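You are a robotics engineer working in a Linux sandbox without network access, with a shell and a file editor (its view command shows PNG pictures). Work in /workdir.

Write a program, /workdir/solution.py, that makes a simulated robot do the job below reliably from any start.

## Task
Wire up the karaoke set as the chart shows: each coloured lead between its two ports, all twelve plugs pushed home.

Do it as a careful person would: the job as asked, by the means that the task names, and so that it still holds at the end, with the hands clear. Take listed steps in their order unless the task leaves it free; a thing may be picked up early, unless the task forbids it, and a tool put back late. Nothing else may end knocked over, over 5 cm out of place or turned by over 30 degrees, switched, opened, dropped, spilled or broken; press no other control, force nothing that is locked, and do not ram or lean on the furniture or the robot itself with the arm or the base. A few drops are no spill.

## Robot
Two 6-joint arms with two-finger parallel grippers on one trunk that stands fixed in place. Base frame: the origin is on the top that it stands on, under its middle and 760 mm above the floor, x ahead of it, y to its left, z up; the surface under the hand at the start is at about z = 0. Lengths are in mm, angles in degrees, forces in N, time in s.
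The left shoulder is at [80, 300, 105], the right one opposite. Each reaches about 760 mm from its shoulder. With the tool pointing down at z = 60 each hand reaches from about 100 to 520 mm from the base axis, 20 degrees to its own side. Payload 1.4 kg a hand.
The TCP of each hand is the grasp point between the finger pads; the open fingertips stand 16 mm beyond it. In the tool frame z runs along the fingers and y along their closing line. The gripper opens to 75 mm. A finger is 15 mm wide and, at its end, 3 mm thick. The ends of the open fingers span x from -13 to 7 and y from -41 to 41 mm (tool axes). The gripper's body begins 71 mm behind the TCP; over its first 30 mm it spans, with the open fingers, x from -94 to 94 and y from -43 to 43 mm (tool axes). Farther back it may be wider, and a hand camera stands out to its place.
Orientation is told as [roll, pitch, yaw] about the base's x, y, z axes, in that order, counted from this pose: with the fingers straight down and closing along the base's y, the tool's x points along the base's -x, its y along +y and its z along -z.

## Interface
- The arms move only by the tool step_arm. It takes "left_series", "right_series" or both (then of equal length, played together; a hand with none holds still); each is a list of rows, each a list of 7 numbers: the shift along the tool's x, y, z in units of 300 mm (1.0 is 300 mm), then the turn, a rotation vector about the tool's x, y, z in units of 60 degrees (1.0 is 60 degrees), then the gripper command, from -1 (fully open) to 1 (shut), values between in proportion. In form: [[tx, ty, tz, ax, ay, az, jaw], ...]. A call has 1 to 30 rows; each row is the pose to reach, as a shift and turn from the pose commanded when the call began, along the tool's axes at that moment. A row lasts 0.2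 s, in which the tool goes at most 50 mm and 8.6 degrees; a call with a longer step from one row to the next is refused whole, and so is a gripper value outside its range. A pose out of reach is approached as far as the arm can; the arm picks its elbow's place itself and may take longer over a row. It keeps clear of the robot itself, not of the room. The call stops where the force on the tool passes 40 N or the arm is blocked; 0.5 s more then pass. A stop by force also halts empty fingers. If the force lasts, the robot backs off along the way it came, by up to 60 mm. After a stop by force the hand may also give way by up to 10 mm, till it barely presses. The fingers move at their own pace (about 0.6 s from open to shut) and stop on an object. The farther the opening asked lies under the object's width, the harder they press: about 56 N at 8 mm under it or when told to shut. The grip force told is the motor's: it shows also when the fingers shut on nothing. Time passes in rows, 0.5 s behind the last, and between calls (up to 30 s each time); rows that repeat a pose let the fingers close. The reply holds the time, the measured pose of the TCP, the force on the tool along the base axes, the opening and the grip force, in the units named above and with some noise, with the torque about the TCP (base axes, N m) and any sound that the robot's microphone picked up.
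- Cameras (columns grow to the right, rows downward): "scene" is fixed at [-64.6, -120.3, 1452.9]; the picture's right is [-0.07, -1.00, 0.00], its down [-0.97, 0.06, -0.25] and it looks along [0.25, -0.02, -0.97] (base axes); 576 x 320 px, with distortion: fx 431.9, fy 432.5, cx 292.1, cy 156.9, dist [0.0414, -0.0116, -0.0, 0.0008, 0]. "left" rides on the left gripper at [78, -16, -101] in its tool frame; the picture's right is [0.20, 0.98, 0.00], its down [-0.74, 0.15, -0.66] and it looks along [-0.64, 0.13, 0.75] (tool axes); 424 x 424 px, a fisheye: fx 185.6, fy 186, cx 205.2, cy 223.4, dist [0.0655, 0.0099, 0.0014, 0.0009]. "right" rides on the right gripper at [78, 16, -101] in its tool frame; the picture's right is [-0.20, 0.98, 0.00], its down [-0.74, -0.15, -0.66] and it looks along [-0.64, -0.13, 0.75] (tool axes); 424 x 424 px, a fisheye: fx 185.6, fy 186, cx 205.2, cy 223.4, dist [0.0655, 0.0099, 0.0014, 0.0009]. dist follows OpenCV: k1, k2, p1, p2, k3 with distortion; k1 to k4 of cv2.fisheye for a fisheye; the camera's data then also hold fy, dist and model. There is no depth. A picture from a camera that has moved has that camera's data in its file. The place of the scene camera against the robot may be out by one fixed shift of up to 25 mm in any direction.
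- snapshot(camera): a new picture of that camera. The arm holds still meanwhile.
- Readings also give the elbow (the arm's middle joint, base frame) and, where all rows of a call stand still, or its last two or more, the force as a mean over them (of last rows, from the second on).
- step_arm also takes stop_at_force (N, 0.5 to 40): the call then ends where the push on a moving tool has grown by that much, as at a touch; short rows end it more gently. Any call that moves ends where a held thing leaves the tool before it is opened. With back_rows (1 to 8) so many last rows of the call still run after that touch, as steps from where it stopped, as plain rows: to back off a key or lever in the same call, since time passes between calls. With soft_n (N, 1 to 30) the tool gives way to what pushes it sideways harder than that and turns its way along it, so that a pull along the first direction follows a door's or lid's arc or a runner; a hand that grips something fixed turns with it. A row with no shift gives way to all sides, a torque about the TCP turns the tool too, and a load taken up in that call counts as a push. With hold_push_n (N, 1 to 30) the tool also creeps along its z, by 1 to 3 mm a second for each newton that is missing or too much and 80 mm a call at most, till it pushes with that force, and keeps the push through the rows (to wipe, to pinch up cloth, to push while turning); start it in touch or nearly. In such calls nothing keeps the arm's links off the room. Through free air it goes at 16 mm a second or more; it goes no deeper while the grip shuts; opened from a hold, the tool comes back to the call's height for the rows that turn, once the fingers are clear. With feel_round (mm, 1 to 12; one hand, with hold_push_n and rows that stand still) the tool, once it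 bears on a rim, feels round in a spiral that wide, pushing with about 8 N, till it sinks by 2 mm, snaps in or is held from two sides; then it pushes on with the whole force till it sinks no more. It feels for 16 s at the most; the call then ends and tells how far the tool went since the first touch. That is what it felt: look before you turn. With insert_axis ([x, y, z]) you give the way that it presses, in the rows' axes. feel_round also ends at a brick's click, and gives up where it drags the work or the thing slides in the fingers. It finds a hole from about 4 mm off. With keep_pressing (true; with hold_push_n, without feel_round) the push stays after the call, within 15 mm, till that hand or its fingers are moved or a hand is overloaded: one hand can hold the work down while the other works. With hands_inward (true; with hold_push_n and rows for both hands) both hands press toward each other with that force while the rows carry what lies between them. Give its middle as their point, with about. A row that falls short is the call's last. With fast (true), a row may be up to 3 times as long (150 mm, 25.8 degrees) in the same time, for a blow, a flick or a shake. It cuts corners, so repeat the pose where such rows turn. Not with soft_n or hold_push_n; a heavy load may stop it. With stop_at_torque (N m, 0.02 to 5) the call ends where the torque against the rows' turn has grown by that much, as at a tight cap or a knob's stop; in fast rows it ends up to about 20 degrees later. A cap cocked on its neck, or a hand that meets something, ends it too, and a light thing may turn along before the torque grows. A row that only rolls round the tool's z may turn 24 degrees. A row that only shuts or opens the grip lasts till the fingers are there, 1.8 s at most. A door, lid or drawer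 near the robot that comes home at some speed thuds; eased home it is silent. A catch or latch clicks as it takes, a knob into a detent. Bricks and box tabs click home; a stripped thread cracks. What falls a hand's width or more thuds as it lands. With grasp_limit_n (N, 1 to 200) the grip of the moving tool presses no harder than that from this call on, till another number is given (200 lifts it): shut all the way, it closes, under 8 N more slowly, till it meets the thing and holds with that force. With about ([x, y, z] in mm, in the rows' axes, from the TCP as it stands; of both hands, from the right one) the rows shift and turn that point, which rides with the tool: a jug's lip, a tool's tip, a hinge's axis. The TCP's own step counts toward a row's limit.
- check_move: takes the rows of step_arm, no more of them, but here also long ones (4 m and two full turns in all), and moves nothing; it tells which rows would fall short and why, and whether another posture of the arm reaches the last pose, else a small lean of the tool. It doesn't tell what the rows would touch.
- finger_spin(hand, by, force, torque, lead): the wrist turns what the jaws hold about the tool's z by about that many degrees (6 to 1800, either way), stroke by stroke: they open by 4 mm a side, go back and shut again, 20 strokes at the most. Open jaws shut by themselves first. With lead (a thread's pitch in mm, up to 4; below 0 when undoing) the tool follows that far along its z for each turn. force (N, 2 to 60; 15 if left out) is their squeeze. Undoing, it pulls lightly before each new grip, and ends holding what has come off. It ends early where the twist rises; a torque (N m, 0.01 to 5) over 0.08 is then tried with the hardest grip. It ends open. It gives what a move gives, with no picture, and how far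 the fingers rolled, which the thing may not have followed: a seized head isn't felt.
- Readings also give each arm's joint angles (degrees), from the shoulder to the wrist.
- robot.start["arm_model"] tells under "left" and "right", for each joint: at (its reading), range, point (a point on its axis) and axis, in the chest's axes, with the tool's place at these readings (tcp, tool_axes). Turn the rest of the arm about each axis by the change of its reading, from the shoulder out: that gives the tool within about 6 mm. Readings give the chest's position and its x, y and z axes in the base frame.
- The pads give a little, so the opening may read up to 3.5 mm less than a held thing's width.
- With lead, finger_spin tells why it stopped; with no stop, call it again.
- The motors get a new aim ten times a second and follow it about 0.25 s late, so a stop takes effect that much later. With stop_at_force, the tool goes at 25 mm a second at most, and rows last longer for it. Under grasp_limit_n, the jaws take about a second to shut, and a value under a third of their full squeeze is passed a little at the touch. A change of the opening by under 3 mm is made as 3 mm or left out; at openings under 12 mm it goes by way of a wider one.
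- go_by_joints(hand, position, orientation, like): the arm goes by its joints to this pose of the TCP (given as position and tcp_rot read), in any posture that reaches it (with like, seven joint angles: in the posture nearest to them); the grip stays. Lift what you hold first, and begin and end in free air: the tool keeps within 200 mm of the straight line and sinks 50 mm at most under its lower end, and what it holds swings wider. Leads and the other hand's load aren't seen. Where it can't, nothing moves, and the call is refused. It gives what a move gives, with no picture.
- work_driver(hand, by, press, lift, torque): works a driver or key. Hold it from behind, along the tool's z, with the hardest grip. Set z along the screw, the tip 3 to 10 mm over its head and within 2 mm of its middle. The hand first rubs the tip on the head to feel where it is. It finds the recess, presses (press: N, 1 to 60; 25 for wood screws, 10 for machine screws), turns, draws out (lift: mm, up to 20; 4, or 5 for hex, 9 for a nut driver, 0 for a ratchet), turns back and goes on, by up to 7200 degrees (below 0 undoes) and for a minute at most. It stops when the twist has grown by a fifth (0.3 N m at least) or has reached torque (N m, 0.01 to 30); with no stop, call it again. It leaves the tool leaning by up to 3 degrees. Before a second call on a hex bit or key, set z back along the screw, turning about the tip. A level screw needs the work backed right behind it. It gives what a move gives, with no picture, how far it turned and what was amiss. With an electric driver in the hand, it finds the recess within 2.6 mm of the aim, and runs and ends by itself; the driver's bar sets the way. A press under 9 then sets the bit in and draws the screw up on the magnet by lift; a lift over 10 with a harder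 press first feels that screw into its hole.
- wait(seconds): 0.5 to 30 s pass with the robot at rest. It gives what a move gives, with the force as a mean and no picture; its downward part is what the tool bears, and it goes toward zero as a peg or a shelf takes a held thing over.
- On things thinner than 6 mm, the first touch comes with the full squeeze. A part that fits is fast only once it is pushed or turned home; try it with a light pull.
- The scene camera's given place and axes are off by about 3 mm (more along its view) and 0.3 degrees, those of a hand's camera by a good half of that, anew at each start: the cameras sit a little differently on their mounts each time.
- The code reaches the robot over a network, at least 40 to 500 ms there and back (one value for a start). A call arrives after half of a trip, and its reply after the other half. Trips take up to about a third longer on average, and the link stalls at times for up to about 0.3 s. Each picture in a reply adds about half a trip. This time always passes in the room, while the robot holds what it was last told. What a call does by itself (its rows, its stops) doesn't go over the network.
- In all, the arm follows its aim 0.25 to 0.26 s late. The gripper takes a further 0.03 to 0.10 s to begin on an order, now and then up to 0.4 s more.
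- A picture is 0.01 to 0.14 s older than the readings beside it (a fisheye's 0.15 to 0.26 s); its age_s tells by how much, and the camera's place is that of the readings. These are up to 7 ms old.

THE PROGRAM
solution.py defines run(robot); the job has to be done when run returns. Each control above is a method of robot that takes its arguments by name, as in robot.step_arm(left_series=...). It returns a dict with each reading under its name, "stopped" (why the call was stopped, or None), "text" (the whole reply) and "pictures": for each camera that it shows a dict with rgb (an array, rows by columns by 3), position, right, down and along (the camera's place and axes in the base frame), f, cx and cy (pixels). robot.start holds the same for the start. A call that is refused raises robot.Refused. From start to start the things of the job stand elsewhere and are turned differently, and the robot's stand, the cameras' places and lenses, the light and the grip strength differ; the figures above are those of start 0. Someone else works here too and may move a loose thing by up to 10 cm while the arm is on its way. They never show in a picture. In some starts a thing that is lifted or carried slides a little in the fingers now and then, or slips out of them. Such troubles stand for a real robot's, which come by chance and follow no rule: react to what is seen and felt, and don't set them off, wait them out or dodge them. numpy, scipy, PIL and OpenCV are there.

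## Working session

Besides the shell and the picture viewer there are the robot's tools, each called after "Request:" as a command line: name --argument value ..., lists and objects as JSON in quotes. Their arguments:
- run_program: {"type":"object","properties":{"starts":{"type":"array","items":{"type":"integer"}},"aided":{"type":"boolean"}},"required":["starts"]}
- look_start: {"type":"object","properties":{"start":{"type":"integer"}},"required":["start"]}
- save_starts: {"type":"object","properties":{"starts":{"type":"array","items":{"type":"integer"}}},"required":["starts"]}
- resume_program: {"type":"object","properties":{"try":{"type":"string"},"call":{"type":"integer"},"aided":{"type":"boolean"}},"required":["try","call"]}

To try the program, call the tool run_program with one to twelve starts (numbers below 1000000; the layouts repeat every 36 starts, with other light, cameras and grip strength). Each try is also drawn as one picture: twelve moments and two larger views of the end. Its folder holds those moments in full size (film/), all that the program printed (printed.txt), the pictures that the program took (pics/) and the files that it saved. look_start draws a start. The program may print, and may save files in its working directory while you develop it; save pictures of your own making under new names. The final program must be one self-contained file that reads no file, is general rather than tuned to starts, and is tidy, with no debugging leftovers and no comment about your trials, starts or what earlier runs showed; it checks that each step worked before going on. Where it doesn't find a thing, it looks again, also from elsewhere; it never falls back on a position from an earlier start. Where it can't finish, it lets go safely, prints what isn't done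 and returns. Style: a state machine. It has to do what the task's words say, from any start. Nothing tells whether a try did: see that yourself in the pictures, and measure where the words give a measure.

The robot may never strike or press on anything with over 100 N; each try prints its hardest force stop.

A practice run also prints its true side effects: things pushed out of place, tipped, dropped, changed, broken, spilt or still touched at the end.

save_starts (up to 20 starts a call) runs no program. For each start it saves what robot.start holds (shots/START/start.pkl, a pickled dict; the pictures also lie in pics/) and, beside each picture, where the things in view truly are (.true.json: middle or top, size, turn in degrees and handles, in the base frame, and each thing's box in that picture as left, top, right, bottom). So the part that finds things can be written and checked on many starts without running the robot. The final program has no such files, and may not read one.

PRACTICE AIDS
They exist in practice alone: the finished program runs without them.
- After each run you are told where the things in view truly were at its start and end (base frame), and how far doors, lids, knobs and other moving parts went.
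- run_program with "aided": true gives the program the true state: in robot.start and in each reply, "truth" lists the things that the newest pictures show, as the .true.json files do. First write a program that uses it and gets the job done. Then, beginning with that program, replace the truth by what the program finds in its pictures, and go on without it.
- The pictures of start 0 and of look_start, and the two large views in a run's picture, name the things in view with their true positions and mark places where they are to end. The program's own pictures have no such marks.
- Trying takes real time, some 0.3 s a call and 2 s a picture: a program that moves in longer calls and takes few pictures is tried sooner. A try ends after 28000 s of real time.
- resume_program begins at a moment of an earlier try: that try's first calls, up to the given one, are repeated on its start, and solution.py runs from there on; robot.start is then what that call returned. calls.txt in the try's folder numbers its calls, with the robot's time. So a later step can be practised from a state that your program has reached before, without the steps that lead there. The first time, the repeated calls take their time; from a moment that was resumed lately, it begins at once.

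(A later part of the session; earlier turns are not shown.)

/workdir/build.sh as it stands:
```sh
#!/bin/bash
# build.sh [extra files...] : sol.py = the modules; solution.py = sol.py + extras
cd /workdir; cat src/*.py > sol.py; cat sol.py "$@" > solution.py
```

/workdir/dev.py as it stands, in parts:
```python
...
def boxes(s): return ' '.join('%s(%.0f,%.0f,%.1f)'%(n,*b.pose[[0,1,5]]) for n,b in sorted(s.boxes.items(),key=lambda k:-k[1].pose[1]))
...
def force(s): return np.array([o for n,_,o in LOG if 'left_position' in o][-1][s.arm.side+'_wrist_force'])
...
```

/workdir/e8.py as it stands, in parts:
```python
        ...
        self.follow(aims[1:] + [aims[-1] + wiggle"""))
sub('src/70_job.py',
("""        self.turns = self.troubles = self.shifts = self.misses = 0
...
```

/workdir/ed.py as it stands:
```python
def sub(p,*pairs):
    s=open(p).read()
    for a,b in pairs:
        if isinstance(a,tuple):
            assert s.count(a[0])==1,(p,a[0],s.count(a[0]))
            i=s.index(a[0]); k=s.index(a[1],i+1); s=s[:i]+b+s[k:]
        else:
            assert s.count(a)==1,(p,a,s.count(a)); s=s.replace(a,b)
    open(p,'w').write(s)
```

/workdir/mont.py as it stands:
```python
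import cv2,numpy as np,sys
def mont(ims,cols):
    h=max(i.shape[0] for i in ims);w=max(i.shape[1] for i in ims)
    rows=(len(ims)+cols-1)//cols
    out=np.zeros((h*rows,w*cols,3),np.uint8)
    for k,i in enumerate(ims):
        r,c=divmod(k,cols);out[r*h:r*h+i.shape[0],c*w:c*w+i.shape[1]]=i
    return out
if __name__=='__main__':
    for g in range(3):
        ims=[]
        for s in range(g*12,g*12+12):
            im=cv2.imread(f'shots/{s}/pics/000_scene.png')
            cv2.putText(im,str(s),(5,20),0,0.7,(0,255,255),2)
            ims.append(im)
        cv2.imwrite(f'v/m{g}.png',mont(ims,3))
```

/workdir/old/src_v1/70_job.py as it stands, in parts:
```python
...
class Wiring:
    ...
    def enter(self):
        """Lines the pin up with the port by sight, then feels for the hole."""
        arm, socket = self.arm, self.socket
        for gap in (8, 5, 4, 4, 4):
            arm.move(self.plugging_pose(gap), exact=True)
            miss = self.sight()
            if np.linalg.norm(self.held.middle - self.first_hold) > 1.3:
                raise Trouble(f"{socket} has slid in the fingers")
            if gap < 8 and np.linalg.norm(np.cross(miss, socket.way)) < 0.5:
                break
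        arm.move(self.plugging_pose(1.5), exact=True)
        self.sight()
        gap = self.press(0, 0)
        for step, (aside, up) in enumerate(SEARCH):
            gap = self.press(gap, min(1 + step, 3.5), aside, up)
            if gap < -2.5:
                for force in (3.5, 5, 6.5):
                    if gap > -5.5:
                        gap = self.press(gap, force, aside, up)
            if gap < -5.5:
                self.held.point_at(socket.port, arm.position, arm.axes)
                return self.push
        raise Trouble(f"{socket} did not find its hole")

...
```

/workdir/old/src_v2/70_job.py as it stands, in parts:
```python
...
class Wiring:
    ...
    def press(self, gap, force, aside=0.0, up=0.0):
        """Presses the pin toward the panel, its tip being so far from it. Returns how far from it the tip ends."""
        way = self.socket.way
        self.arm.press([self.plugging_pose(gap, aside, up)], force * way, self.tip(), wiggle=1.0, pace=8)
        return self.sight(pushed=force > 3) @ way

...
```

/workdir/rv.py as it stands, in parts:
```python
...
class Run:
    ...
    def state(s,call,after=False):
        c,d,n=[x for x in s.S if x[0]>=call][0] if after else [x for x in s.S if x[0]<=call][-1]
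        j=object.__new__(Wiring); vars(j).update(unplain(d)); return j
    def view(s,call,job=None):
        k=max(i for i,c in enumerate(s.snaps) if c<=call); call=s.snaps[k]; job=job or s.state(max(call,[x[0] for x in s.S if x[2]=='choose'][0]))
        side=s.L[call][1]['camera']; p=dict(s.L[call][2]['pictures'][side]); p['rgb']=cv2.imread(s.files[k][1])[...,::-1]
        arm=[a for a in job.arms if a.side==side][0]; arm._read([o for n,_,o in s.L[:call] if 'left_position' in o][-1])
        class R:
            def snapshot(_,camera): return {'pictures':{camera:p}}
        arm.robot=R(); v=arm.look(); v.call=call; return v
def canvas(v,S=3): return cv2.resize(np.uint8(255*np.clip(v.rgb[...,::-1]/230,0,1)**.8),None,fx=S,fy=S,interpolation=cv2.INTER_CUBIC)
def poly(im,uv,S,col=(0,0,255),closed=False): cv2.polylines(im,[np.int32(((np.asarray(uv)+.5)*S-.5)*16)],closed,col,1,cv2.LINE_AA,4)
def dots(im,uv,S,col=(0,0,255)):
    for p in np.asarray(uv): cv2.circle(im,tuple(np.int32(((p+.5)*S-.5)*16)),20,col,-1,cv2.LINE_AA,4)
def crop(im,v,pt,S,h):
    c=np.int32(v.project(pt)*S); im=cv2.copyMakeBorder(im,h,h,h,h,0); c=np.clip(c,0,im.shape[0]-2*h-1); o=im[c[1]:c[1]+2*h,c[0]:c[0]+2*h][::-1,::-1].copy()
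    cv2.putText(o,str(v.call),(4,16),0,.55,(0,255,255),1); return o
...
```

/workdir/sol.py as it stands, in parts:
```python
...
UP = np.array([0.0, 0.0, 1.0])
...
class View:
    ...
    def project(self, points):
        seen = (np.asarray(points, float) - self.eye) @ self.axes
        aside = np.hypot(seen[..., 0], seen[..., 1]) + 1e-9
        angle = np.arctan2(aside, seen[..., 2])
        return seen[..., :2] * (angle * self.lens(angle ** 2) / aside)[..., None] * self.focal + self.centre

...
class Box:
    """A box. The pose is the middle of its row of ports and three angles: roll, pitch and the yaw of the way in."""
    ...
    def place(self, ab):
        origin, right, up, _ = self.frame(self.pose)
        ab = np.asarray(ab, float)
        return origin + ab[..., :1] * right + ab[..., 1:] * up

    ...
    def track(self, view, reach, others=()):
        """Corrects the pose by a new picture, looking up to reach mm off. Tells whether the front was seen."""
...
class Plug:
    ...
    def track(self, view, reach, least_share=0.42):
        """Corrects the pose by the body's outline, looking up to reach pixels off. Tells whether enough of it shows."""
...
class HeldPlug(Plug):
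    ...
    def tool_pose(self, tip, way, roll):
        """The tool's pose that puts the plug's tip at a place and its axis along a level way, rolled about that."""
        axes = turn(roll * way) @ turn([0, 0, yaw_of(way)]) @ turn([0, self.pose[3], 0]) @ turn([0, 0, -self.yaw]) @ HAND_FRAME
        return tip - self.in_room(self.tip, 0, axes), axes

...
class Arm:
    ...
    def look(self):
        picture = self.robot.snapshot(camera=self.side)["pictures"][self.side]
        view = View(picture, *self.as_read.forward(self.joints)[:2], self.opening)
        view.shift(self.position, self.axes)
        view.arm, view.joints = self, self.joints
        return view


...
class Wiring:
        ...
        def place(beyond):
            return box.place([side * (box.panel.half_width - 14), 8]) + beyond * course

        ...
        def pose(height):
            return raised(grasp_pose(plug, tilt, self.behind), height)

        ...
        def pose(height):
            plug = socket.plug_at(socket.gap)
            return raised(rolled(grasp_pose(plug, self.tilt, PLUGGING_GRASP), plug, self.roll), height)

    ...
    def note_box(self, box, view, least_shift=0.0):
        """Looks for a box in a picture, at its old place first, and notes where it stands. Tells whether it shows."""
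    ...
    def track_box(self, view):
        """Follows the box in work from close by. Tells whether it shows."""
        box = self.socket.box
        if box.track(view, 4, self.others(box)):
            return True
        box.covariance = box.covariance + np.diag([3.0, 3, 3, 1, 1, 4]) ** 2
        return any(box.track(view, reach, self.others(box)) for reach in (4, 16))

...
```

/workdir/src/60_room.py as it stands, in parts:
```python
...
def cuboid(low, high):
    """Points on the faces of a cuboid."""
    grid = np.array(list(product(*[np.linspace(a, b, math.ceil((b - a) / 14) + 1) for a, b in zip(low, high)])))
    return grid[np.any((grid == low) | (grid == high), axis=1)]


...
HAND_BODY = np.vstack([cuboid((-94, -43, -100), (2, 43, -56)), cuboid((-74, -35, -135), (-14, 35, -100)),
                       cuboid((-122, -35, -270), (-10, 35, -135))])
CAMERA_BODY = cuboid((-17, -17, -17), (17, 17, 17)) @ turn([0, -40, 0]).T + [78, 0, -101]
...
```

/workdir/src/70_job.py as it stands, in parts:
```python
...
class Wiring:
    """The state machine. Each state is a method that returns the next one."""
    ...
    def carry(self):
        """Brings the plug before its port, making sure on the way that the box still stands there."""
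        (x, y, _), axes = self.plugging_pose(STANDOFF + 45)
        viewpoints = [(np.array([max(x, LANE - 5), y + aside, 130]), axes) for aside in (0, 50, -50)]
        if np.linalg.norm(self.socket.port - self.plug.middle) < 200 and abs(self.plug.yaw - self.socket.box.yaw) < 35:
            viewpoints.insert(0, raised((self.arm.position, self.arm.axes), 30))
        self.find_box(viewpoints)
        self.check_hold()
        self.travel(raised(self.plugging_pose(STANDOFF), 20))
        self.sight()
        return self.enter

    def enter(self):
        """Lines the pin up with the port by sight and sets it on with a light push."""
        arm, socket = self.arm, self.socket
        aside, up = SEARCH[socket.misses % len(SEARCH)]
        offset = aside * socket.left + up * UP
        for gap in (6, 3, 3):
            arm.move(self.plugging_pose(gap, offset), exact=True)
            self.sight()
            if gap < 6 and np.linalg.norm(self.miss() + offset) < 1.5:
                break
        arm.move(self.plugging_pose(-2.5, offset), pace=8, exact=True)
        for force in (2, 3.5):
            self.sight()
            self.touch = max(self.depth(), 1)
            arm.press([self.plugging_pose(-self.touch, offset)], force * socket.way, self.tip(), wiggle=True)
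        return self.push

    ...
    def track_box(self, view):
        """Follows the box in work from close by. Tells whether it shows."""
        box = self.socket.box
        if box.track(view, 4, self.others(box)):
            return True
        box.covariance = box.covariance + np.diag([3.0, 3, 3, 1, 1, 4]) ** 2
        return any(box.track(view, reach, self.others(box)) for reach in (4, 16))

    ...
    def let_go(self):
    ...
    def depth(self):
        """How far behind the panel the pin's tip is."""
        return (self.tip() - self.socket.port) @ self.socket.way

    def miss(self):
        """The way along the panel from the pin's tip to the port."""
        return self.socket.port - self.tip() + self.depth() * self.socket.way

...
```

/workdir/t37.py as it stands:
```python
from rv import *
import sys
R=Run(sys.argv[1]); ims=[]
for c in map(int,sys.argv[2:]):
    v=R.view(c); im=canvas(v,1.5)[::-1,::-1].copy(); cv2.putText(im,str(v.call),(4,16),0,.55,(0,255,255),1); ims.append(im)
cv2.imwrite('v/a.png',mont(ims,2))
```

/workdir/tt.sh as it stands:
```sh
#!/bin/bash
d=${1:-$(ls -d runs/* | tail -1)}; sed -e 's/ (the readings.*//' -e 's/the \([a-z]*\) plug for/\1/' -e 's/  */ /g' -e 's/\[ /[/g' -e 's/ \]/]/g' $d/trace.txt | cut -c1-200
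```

View /workdir/v/a.png

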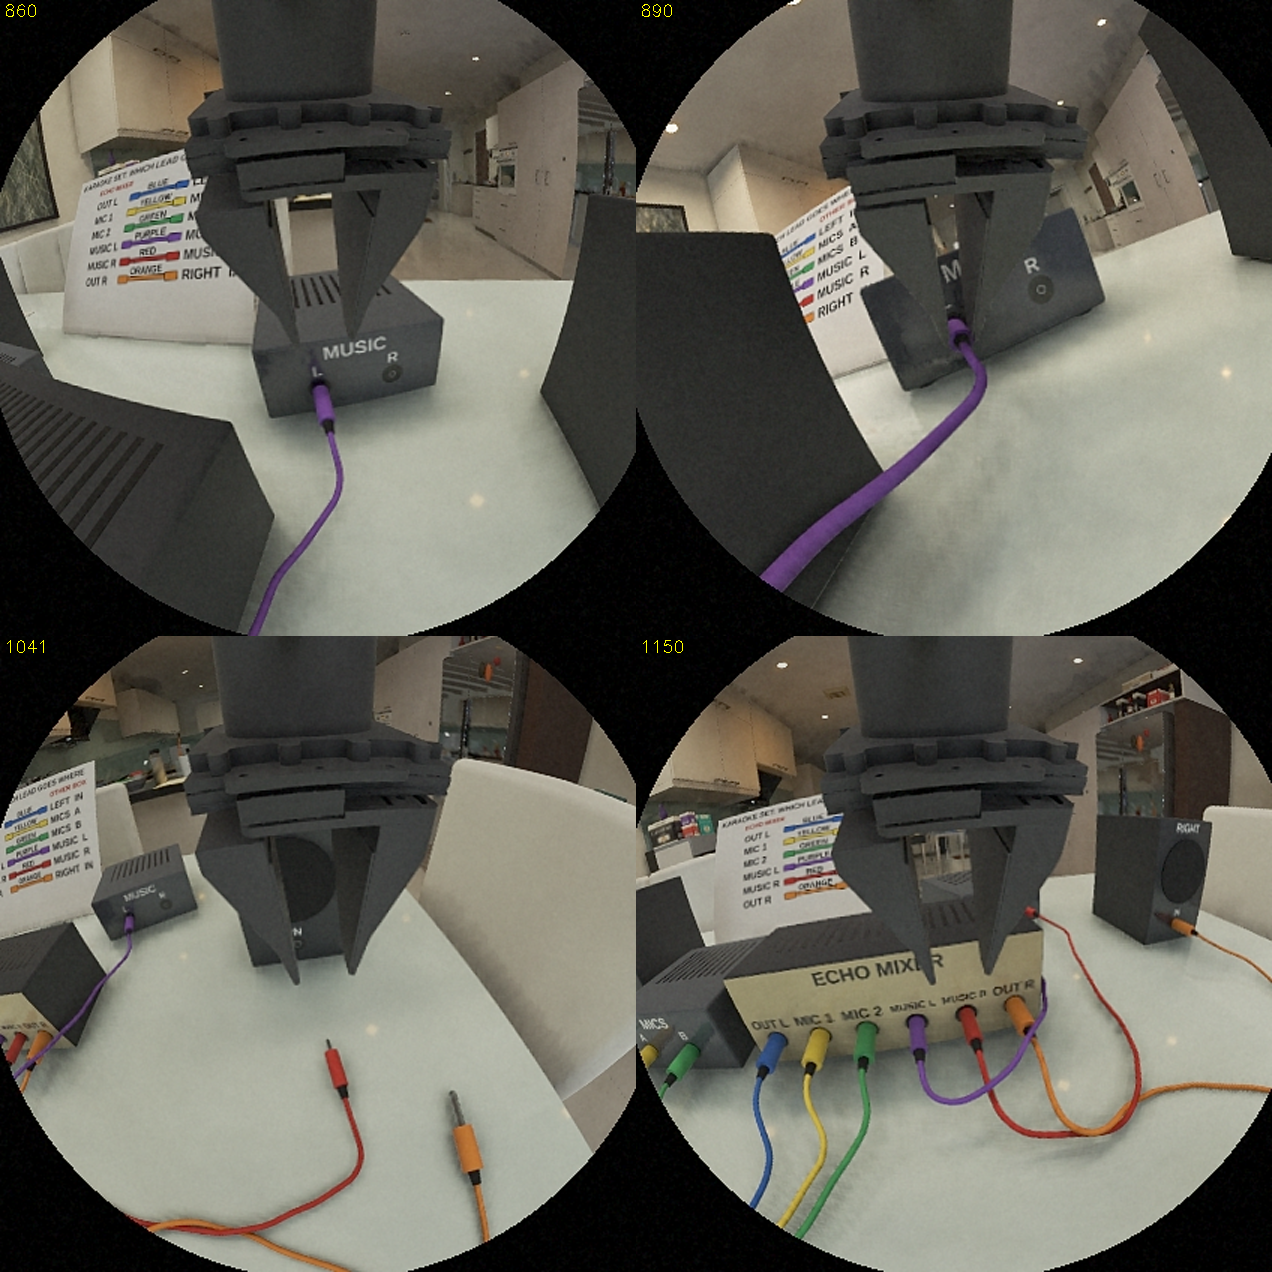

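```bash
cd /workdir && ./tt.sh runs/041_start62 | awk '$1>=745 && $1<=826' | grep -v "^ bl(" | cut -c1-170; python - <<'E'
from rv import *
R=Run('041_start62')
for k in range(757,770):
    n,kw,o=R.L[k]
    if 'left_position' in o: print(k,n,len(kw.get('left_series',[])),o['left_position'],o['left_tcp_rot'],o['left_joint angles'],o['left_wrist_force'],o['left_width'],o['clock']); 
    else: print(k,n,o['text'][:200] if n!='snapshot' else '')
print(R.L[763][2]['text']); print(np.array(R.L[763][1]['left_series'])*[300,300,300,60,60,60,1])
E
```

```text
 752 PICK blue LEFT IN left tilt 0 0 15 0 [245.9 325.7 7. -0.6 -1.4] spot [310. 289.7]
 759 hold [6.4 -1.2 -4.5 44. 0.] 14.1 f [-2. -0. 2.]
 760 LAY_DOWN blue LEFT IN left
 763 ! stopped in row 6 (left hand): the arm was blocked; the commanded pose is now the measured one None []
 763 TROUBLE the left arm was stopped: stopped in row 6 (left hand): the arm was blocked; the commanded pose is now the measured one
 763 RECOVER blue LEFT IN left
 763 LAY_DOWN blue LEFT IN left
 766 ! stopped in row 6 (left hand): the arm was blocked; the commanded pose is now the measured one None []
 766 TROUBLE the left arm was stopped: stopped in row 6 (left hand): the arm was blocked; the commanded pose is now the measured one
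 769 SEARCH blue LEFT IN left
 772 LEFT(437,234,0.1) MICS(440,75,1.1) MIXER(359,-151,-0.1) MUSIC(524,-335,19.9) RIGHT(453,-532,3.8) 
 772 LOCATE blue LEFT IN left
 776 PICK blue LEFT IN left tilt 46 0 15 8.0 [310.3 287.4 6.5 -1.9 -20.1] spot None
 783 hold [15.6 -1.2 -8.6 -2.2 0.] 14.1 f [-1. -0. 4.]
 784 CARRY blue LEFT IN left
 787 note LEFT True [436.9 233.7 30. 0.1] [433.4 236.9 31. 1.2 0.3 -1.8]
 790 gap 19.5 side -1.1 up -21.6 box [436.1 235. 29. -4.9] held [-1. -8.7 -2.4 0.] f [1. 1. 1.]
 790 ENTER blue LEFT IN left
 792 gap 9.4 side 1.6 up 1.9 box [437.6 236.1 28.6 -3.7] held [-0.8 -9.2 -2.3 0.] f [-1. -1. 0.]
 794 gap 4.2 side -1.4 up 0.4 box [438.4 235.6 28.4 -3.6] held [-0.9 -9.2 -2.1 0.] f [-0. 0. -1.]
 796 gap -2.0 side 0.7 up 0.3 box [439.1 236.4 28.8 -3.9] held [-0.9 -9. -2.1 -0.] f [0. 0. -0.]
 797 P2.0 > -4.6 side 0.5 up -0.3 f [1. 0. -1.]
 798 gap -3.7 side 0.8 up -0.3 box [439.9 236.4 29.3 -4.3] held [-1.1 -8.8 -1.7 -0.] f [1. 0. -1.]
 799 P3.5 > -6.6 side 0.4 up -0.9 f [-2. -0. -2.]
 799 PUSH blue LEFT IN left
 800 T6.0 > -9.0 side 0.0 up -1.2 f [0. -1. -0.]
 801 seen 8.8 miss 0.3 [440.2 236.5 -4.6] True
 802 T6.0 > -10.5 side 0.8 up -0.1 f [-6. 1. -2.]
 803 seen 10.9 miss 0.6 [439.7 236.4 -4.7] True
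 804 T6.0 > -12.9 side -0.3 up 0.1 f [-6. 2. -2.]
 805 seen 13.2 miss 0.1 [439.4 236.8 -4.8] True
 806 T6.0 > -15.7 side -0.5 up -0.4 f [-4. 1. -3.]
 807 seen 15.8 miss 0.3 [439.4 237.6 -4.8] True
 808 T6.0 > -18.4 side -1.9 up -0.2 f [-5. 1. -3.]
 809 seen 19.3 miss 0.5 [438.7 239.3 -5.] True
 810 T6.0 > -21.8 side -0.4 up -0.3 f [-5. 2. -2.]
 811 seen 22.1 miss 0.6 [438.3 239.4 -5.1] True
 812 T6.0 > -24.9 side -0.8 up -0.7 f [-5. 2. -3.]
 813 seen 24.9 miss 1.0 [438.4 239.9 -5.1] True
 814 T6.0 > -28.1 side -0.1 up -0.8 f [-5. 1. -3.]
 815 seen 28.5 miss 0.7 [438. 240.1 -5.2] True
 816 ! None snap []
 816 T6.0 > -30.5 side -0.3 up -0.8 f [-4. 2. -2.]
 817 T6.0 > -30.5 side -1.6 up -0.3 f [-9. 0. -2.]
 820 VERIFY blue LEFT IN left
 824 note LEFT True [438. 240.1 29.8 -5.2] [436.6 240.7 30.2 -0.1 -1.1 -3.7]
 824 measure IN True 0.0 seen -0.4 sharp 0.13 True [436.6 240.7 -3.7]
 826 VERIFY blue MIXER OUT L right
757 snapshot 
758 step_arm 7 [245.3, 326.0, 15.8] [-2.0, -2.1, -0.3] [-8.0, -5.1, 0.0, 134.8, 48.4, 87.7, -8.4] [-0.3, -1.1, 3.3] 24.8 1322.3
759 step_arm 1 [245.4, 325.1, 15.6] [-2.2, -2.0, -0.3] [-8.0, -5.0, 0.0, 134.8, 48.5, 87.5, -8.3] [-1.7, -0.2, 2.1] 14.1 1323.4
760 step_arm 3 [244.3, 325.5, 27.0] [-2.3, -1.3, -0.2] [-8.1, -5.7, 0.0, 132.8, 52.0, 87.5, -8.3] [0.9, -0.5, -0.8] 14.1 1324.7
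761 check_move every row is in reach
762 step_arm 10 [308.4, 288.1, 62.9] [-2.7, -1.5, 1.9] [0.6, 4.7, 0.0, 113.7, 59.9, 87.4, 2.4] [1.0, 0.3, 0.5] 14.1 1327.5
763 step_arm 9 [308.7, 287.8, 34.8] [-2.7, -1.8, 1.8] [0.6, 6.4, 0.0, 118.5, 53.1, 87.4, 2.5] [-0.6, 0.5, 0.3] 14.1 1329.4
764 check_move every row is in reach
765 step_arm 7 [308.3, 287.9, 62.3] [-2.7, -1.4, 1.9] [0.6, 4.9, 0.0, 113.8, 59.9, 87.4, 2.5] [0.1, 0.6, 0.3] 14.1 1331.7
766 step_arm 9 [308.5, 288.5, 34.9] [-2.7, -1.8, 1.9] [0.4, 6.4, 0.0, 118.5, 53.2, 87.3, 2.4] [-0.4, 0.1, 0.6] 14.1 1333.5
767 step_arm 1 [308.5, 288.5, 34.8] [-2.7, -1.8, 1.9] [0.5, 6.5, 0.0, 118.5, 53.2, 87.4, 2.4] [0.1, -0.2, -0.2] 14.1 1334.4
768 step_arm 1 [308.5, 288.4, 34.9] [-2.7, -1.8, 1.9] [0.5, 6.5, 0.0, 118.5, 53.2, 87.4, 2.4] [-0.5, -0.5, 0.5] 24.8 1335.5
769 step_arm 3 [308.4, 288.5, 57.1] [-2.7, -1.5, 1.9] [0.4, 5.0, 0.0, 114.7, 58.6, 87.4, 2.3] [-0.2, -0.4, -0.7] 24.8 1336.8
clock: 1329.4
left_position: [308.7, 287.8, 34.8]
left_tcp_rot: [-2.7, -1.8, 1.8]
left_wrist_force: [-0.6, 0.5, 0.3]
left_moment: [-0.03, 0.01, 0.01]
left_width: 14.1
left_finger_force: 50.8
left_joint angles: [0.6, 6.4, 0.0, 118.5, 53.1, 87.4, 2.5]
left_elbow: [109.0, 299.1, 367.0]
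right_position: [286.2, -298.4, 222.3]
right_tcp_rot: [-3.1, -49.3, 3.7]
right_wrist_force: [0.5, -0.2, 0.8]
right_moment: [0.05, -0.03, -0.01]
right_width: 24.8
right_finger_force: 0.1
right_joint angles: [1.9, -41.4, 0.0, 119.5, 52.6, 91.7, -1.2]
right_elbow: [-95.0, -305.0, 303.0]
left joints allow a turn about the tool's z of: [130.0, -120.0]
the left forearm leant on something, up to 10 N
chest position: [0.1, -0.0, 104.9]
chest axes: [[1.0, 0.0, 0.0], [0.0, 1.0, 0.0], [0.0, 0.0, 1.0]]
stops so far: 1
stopped in row 6 (left hand): the arm was blocked; the commanded pose is now the measured one
[[ 0.2  0.3  6.8 -0.  -0.   0.   1. ]
 [ 0.3  0.6 13.5 -0.  -0.   0.   1. ]
 [ 0.5  1.  20.3 -0.  -0.   0.   1. ]
 [ 0.7  1.3 27.  -0.  -0.   0.   1. ]
 [ 0.9  1.6 33.8 -0.  -0.   0.   1. ]
 [ 1.   1.9 40.5 -0.  -0.   0.   1. ]
 [ 1.2  2.3 47.3 -0.  -0.   0.   1. ]
 [ 1.2  2.3 47.3 -0.  -0.   0.   1. ]
 [ 1.2  2.3 47.3 -0.  -0.   0.   1. ]]
```

```bash
cd /workdir && ./tt.sh runs/041_start94 | awk '$1>=725 && $1<=795' | grep -v "^ bl(" | cut -c1-170; cat t26.py; python t37.py 041_start94 736 738 742 763
```

```text
 725 PICK blue LEFT IN left tilt 46 0 15 8.0 [364.6 274.9 6.6 -1.8 -23.5] spot None
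 732 hold [14.1 0.5 -9.1 -2.8 0.] 13.8 f [-2. 1. 2.]
 733 CARRY blue LEFT IN left
 736 note LEFT True [439.3 235. 30. -0.7] [447.7 230.2 27.6 -0. 2.6 0.3]
 739 gap 22.9 side 0.6 up -25.7 box [457.1 230.7 23.1 -0.4] held [0.5 -9.5 -2.8 0.] f [0. 0. 1.]
 739 ENTER blue LEFT IN left
 742 TROUBLE blue LEFT IN and its port are not both in sight
 742 RECOVER blue LEFT IN left
 742 LAY_DOWN blue LEFT IN left
 748 LOCATE blue LEFT IN left
 752 PICK blue LEFT IN left tilt 46 0 15 8.0 [378.2 278.8 6.5 -2.1 -25.] spot None
 759 hold [15.4 0.5 -9.1 -2.6 0.] 14.1 f [-2. 0. 3.]
 760 CARRY blue LEFT IN left
 763 note LEFT False [457.1 230.7 23.1 -0.4] [457.1 230.7 23.1 0.8 3.3 -0.4]
 766 note LEFT True [457.1 230.7 23.1 -0.4] [440.9 233.7 29.7 -0.2 -0.8 -0.5]
 769 gap 15.1 side 0.1 up -19.3 box [441.7 235.1 28.3 -2.4] held [1.2 -10.4 -2.5 -0.] f [-1. -0. 1.]
 769 ENTER blue LEFT IN left
 771 gap 8.3 side -1.9 up 0.3 box [443. 233.8 26.6 -1.2] held [0.9 -10.1 -2.4 -0.] f [0. -0. 0.]
 773 gap 4.3 side -0.4 up 0.3 box [443.5 233.9 26. -1.4] held [0.9 -10.2 -2.4 -0.] f [0. 1. 0.]
 775 gap 0.3 side -0.3 up 3.0 box [443.9 234.9 26.3 -0.7] held [1.4 -10.4 -2.1 -0.] f [-0. 0. -1.]
 776 P2.0 > -4.2 side 0.5 up -2.1 f [-2. 1. -1.]
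 777 gap -3.2 side -0.1 up -2.1 box [444.9 234.2 26.7 -0.3] held [1.3 -10.3 -1.8 -0.] f [-2. 1. -1.]
 778 P3.5 > -8.5 side -0.8 up -2.3 f [-2. -1. -2.]
 778 PUSH blue LEFT IN left
 779 T6.0 > -15.6 side -0.6 up -3.5 f [-0. 0. -6.]
 780 seen 16.4 miss 2.3 [444.1 234.1 -0.6] True
 781 T6.0 > -22.0 side -0.7 up -1.8 f [-5. 1. -4.]
 782 seen 21.4 miss 2.1 [444.7 234.5 -0.3] True
 783 T6.0 > -26.4 side 0.1 up -2.2 f [-6. 2. -5.]
 784 seen 26.7 miss 2.2 [444.4 234.4 -0.3] True
 785 ! None snap []
 785 T6.0 > -29.5 side 1.1 up -2.1 f [-6. 2. -5.]
 786 T6.0 > -29.7 side 0.6 up -1.7 f [-6. 1. -2.]
 789 VERIFY blue LEFT IN left
 793 note LEFT True [444.4 234.4 27.9 -0.3] [439.6 233.4 28.7 -0.3 -0.4 -0.1]
 793 measure IN True 0.0 seen -1.3 sharp 0.15 True [439.6 233.4 -0.1]
 795 VERIFY blue MIXER OUT L right
from rv import *
import sys
R=Run(sys.argv[1]); name=sys.argv[2]; ims=[]
for c in map(int,sys.argv[3:]):
    j=R.state(c); v=R.view(c,j); b=j.boxes[name]; im=canvas(v,2); P=b.panel
    def dr(b,col): poly(im,v.project(b.place([(-P.half_width,P.foot),(P.half_width,P.foot),(P.half_width,P.top),(-P.half_width,P.top)])),2,col,closed=True)
    dr(b,(0,0,255))
    t=fit_box(Box(name,b.pose,b.yaw),v,j.others(b)); f=find_boxes(v,[name])
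    print(v.call,b.pose,'fit',t and (t.pose,round(t.share,2),round(t.title_likeness(v),2)),'find',[(t.pose,round(t.share,2),round(t.title_likeness(v),2)) for t in f])
    if t: dr(t,(0,255,0))
    ims.append(crop(im,v,b.pose[:3],2,210))
cv2.imwrite('v/a.png',mont(ims,3))
```

View /workdir/v/a.png

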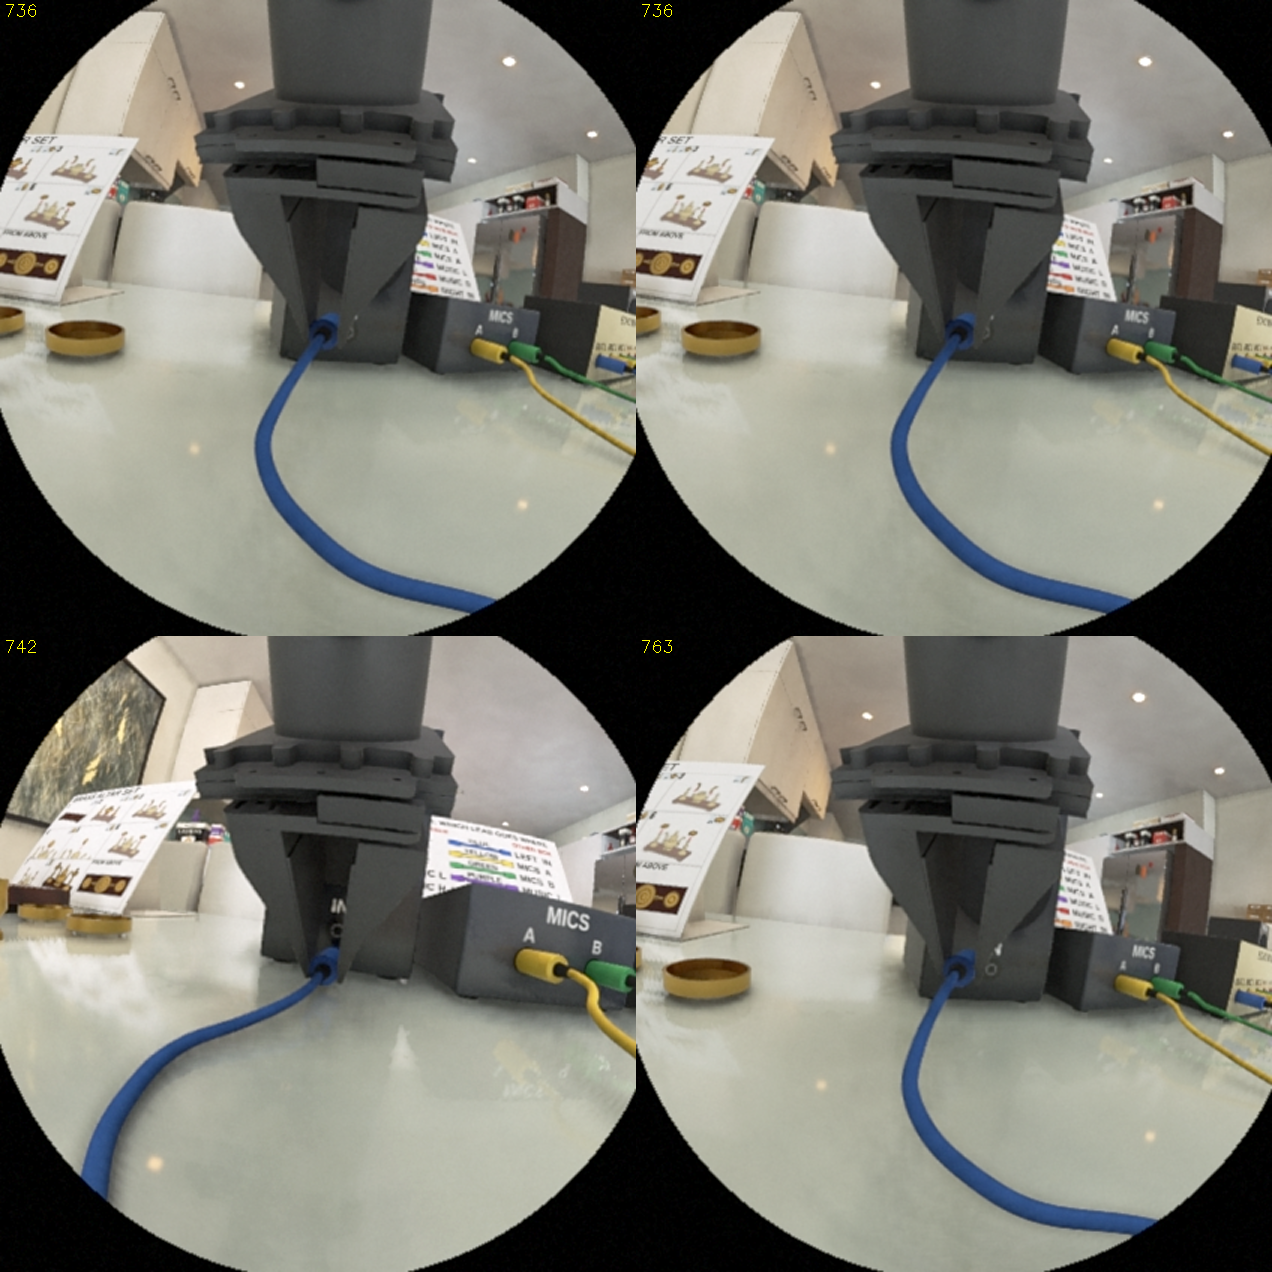

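```bash
cd /workdir && cat > t38.py <<'E'
from rv import *
import sys,sol
R=Run(sys.argv[1]); name=sys.argv[2]; ims=[]; calls=list(map(int,sys.argv[3:]))
j=R.state(calls[0]); b=j.boxes[name]; P=b.panel; S=4
last={}
om=Box._marks
def marks(s,view,blind,radius):
    o=om(s,view,blind,radius); last['m']=o; return o
Box._marks=marks
for i,c in enumerate(calls):
    v=R.view(c,j); im=canvas(v,S)
    def dr(b,col): poly(im,v.project(b.place([(-P.half_width,P.foot),(0,P.foot),(P.half_width,P.foot),(P.half_width,40),(P.half_width,P.top),(-P.half_width,P.top),(-P.half_width,40)])),S,col,closed=True); dots(im,v.project(b.place([(0,0)])),S,col)
    dr(b,(0,0,255))
    ok=j.note_box(b,v) if i==0 else j.track_box(v)
    dr(b,(0,255,0))
    for pl,ray,w in last['m'][0]: dots(im,v.project([v.eye+100*ray]),S,(0,255,255))
    print(v.call,ok,b.pose,np.sqrt(np.diag(b.covariance)),'share %.2f'%b.share,'score %.1f'%last['m'][1],[tuple(np.round(m[0]).astype(int).tolist()) for m in last['m'][0]])
    ims.append(crop(im,v,b.pose[:3],S,300))
cv2.imwrite('v/a.png',mont(ims,2))
E
python t38.py 041_start94 LEFT 736 739 741
```

```text
736 True [447.7 230.2  27.6  -0.    2.6   0.3] [0.8 0.7 0.3 0.4 0.7 1.3] share 0.67 score 1.2 [(-22, 114), (-22, 36), (39, 53)]
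739 True [457.1 230.7  23.1   0.8   3.3  -0.4] [1.7 0.4 0.6 0.4 1.6 1.6] share 0.50 score 0.6 [(22, 36), (39, 53), (0, -25), (21, -25), (42, -25), (54, -13), (54, 50), (54, 70)]
741 False [457.1 230.7  23.1   0.8   3.3  -0.4] [3.5 3.  3.1 1.1 1.9 4.3] share 0.50 score 0.7 [(0, 17), (0, 17)]
```

View /workdir/v/a.png

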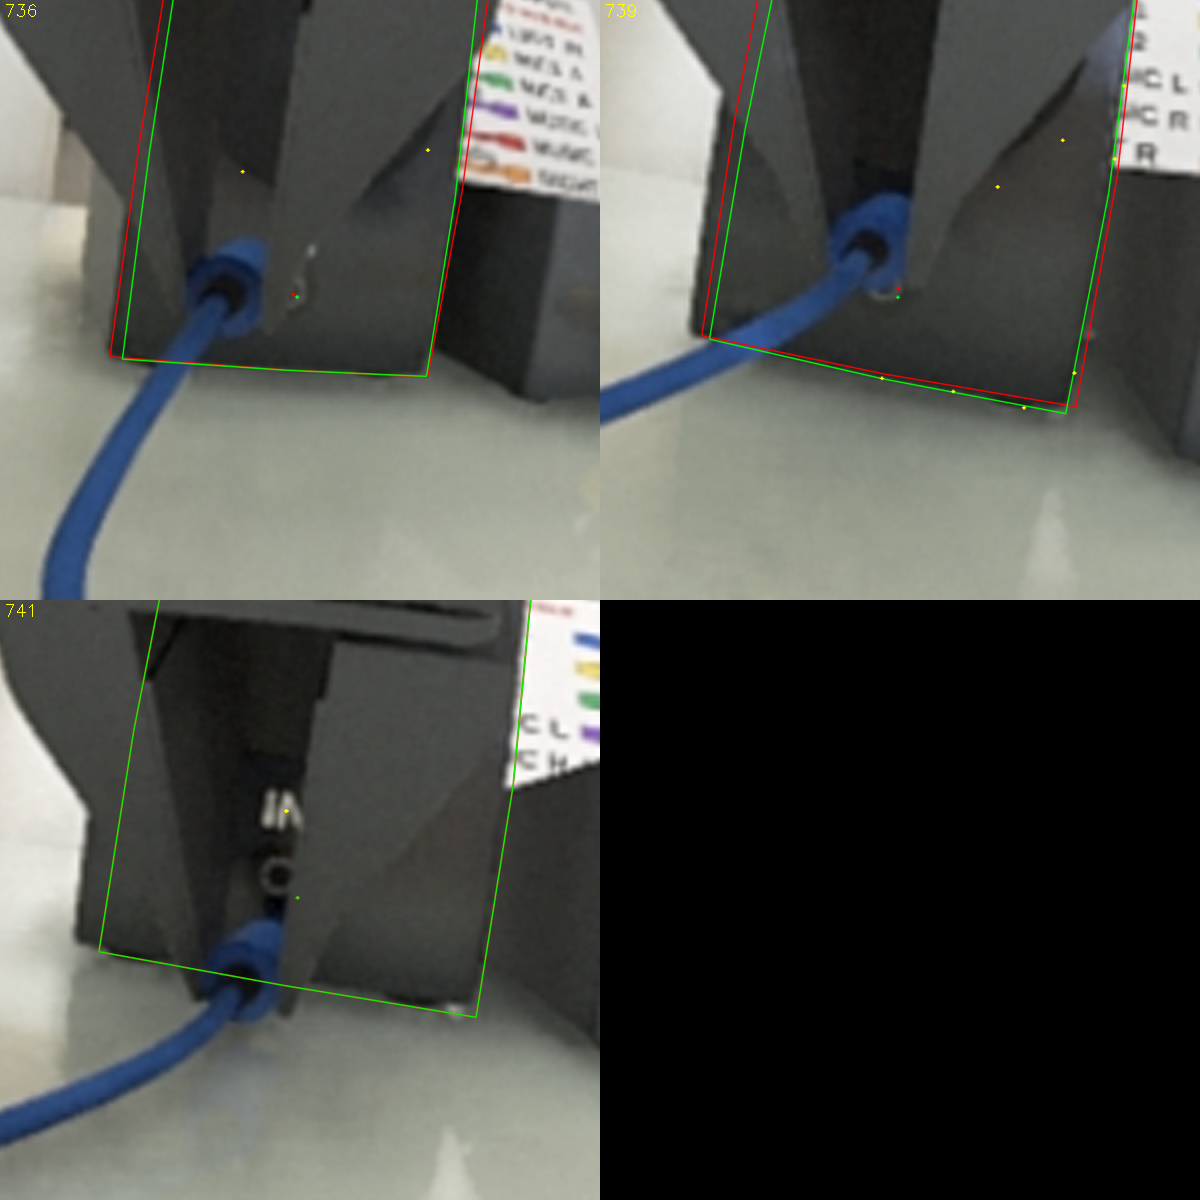

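```bash
cd /workdir && cat > t39.py <<'E'
from rv import *
import sys
for name in sys.argv[1:]:
    R=Run(name)
    for i,(c,d,n) in enumerate(R.S):
        if n!='carry': continue
        j=R.state(c); b=j.socket.box
        if len(b.panel.ports)>1: continue
        ver=[k for k in range(i,len(R.S)) if R.S[k][2]=='verify']
        if not ver: continue
        end=[x[0] for x in R.S[i:] if x[2] in('push','recover')][0]; out=[]; p0=b.pose.copy()
        ref=R.state(R.S[ver[0]+1][0]).boxes[b.name].pose
        for m,k in enumerate([k for k in R.snaps if c<k<=end]):
            v=R.view(k,j); ok=j.note_box(b,v) if m==0 else j.track_box(v)
            out.append('%s%.0f,%.0f,%.0f,%.0f'%('H' if v.tool_position[2]>100 else '',*(b.pose-ref)[[0,1,2,5]])+('' if ok else 'X'))
        print(name,b.name,'survey %.0f,%.0f,%.0f |'%tuple((p0-ref)[[0,1,5]]),*out,sep='  ')
E
python t39.py 041_start94 041_start62 041_start66 041_start52 040_start37 040_start39 040_start58 040_start79 039_start65 039_start43
```

```text
041_start94  RIGHT  survey -0,3,-3 |  H2,3,0,-2  1,1,-1,0  0,-0,-1,0  1,-0,-1,1  1,-0,-1,1  1,-0,-0,1
041_start94  LEFT  survey -0,2,-1 |  8,-3,-1,0  17,-3,-6,-0  17,-3,-6,-0X  17,-3,-6,-0X
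041_start94  LEFT  survey 17,-3,-0 |  17,-3,-6,-0X  H1,0,1,-0  2,2,-0,-2  3,0,-2,-1  4,0,-3,-1  4,2,-2,-1  5,1,-2,-0
041_start62  RIGHT  survey -1,3,-3 |  H-1,1,1,-2  -1,1,-0,1  -0,-0,-0,1  -0,-1,-0,1  0,-1,-0,1  1,-0,-0,2
041_start62  LEFT  survey 0,-7,4 |  -3,-4,1,2  -0,-6,-1,-1  1,-5,-2,-0  2,-5,-2,0  3,-4,-1,-0  3,-4,-1,-1
041_start66  LEFT  survey 1,-3,1 |  -5,0,3,3  0,-2,1,-3  2,-1,0,-2  3,-1,-0,-1  3,-1,-1,-1  3,-0,-1,-1
041_start66  RIGHT  survey 0,-3,-0 |  H2,-3,1,-0  1,-5,-1,2  0,-7,-0,3  1,-6,-2,2  1,-6,-3,2  1,-6,-3,2  2,-5,-2,1
041_start52  RIGHT  survey -0,5,-2 |  -2,5,1,-1  -2,5,1,3  0,4,1,3  1,4,1,3  1,3,1,3  1,3,1,3
041_start52  LEFT  survey -1,0,0 |  -7,6,1,2  -6,3,-0,3  0,3,-3,-1  1,4,-3,0  2,4,-4,0  2,3,-4,0  2,3,-4,0
040_start37  LEFT  survey -0,-2,1 |  -8,0,3,3  -4,-1,1,1  1,-1,-1,-0  2,-1,-2,0  2,-1,-3,0  3,-0,-2,0  3,-0,-2,-0
040_start37  RIGHT  survey -0,3,-3 |  H1,3,0,-2  -0,2,-3,0  -1,0,-3,1  -0,0,-3,1  1,1,-2,1  0,1,-2,1
040_start39  RIGHT  survey -1,4,-3 |  H1,3,-0,-2  -1,1,-1,1  -1,-0,-1,1  -1,-1,-2,2  0,-0,-1,2  -0,-1,-1,2
040_start39  LEFT  survey 1,-4,2 |  -5,-2,2,3  1,-4,-0,-0  0,-4,-1,-1  1,-4,-2,-1  3,-3,-2,-0  4,-3,-2,0  4,-3,-1,-0
040_start58  LEFT  survey 0,-2,1 |  0,-1,0,1  1,-3,-0,-2  2,-2,-3,-2  2,-2,-3,-2  2,-2,-3,-2  3,-1,-2,-2
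040_start58  RIGHT  survey 0,6,-4 |  H2,5,4,-3  1,3,1,-2  2,2,-0,-2  1,2,-0,-2  1,2,1,-2  1,3,2,-1
040_start79  LEFT  survey 1,-1,1 |  -7,2,3,3  -1,2,-1,-2  -0,2,-1,-0  -0,1,-1,-1  -0,2,-1,-1  0,2,-2,-0
040_start79  RIGHT  survey -2,1,-2 |  -2,-2,0,-2  -3,3,-1,-1  0,2,-2,2  0,2,-2,2  1,2,-2,2  1,2,-3,2
039_start65  RIGHT  survey -1,2,-1 |  H1,-0,1,-0  2,-1,-1,1  1,-3,-1,1  1,-3,-1,0  1,-3,-2,1  1,-3,-2,1
039_start65  LEFT  survey -1,-2,1 |  -4,0,1,3  1,-3,-1,-2  3,-3,-3,-1  3,-3,-3,-1  2,-3,-3,-0  3,-3,-3,-0
039_start43  LEFT  survey 4,-3,-1 |  -4,2,2,2  0,0,0,0  3,1,-2,-3  3,1,-2,-3
039_start43  RIGHT  survey -3,4,-2 |  -1,2,2,-2  -0,5,-0,1  0,4,-0,1  1,3,-0,2  0,3,-0,2  1,3,0,2
039_start43  LEFT  survey -2,-2,5 |  -5,-1,3,6  1,-3,0,2  1,-1,-0,2  1,-2,-0,2  1,-2,-0,1  1,-2,0,1
```

```bash
cd /workdir && python - <<'E'
from ed import sub
sub('src/60_room.py',("cuboid((-122, -35, -270), (-10, 35, -135))","cuboid((-138, -35, -270), (-10, 35, -130))"))
sub('src/70_job.py',
("        if np.linalg.norm(self.socket.port - self.plug.middle) < 200 and abs(self.plug.yaw - self.socket.box.yaw) < 35:\n",
 "        box = self.socket.box\n        if len(box.panel.ports) > 1 and np.linalg.norm(self.socket.port - self.plug.middle) < 200 and abs(self.plug.yaw - box.yaw) < 35:\n"),
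("for gap in (6, 3, 3):","for gap in (8, 5, 5):"),("if gap < 6 and","if gap < 8 and"))
E
cat > x2.py <<'E'

RESUME=('/workdir/runs/041_start66/states.pkl',884)
DOWN=4
def xpush(s):
    arm,way=s.arm,s.socket.way; line=s.tip(); sn=arm.snaps
    def rnd(f,g):
        tip=line+((s.tip()-line)@way+1)*way
        arm.press([s.held.tool_pose(tip,way,s.roll+s.swing*k) for k in (0,1,-1,1,-1,1,-1,0)],f*way-g*UP,tip)
        v=arm.look(); s.track_box(v); h=copy.copy(s.held); h.pose=h.pose.copy(); ok=h.track(v,4)
        print('f %.1f down %.1f depth %.1f box'%(f,g,s.depth()),s.socket.box.pose[[0,1,2,5]],'miss',s.miss(),'held',h.pose,ok,'F',force(s),'SNAP' if arm.snaps>sn else '')
    for f in (5,5,5.5,6,6,6.5,7,7,7.5,8,8.5,9):
        rnd(f,DOWN)
        if arm.snaps>sn: break
    for f,g in ((6,4),(7,4),(8,4),(9,4),(10,4),(9,8),(10,8),(11,8),(12,8),(5,0),(6,0),(7,0),(8,0)): rnd(f,g)
    s.let_go()
Wiring.push=xpush
E
./build.sh dev.py x2.py; sed -n 880,886p runs/041_start66/calls.txt | cut -c1-150
```

```text
880 1514.8 s step_arm
881 1515.0 s snapshot
882 1519.4 s step_arm
883 1520.7 s step_arm
884 1521.0 s snapshot
885 1527.6 s step_arm
886 1527.8 s snapshot
```

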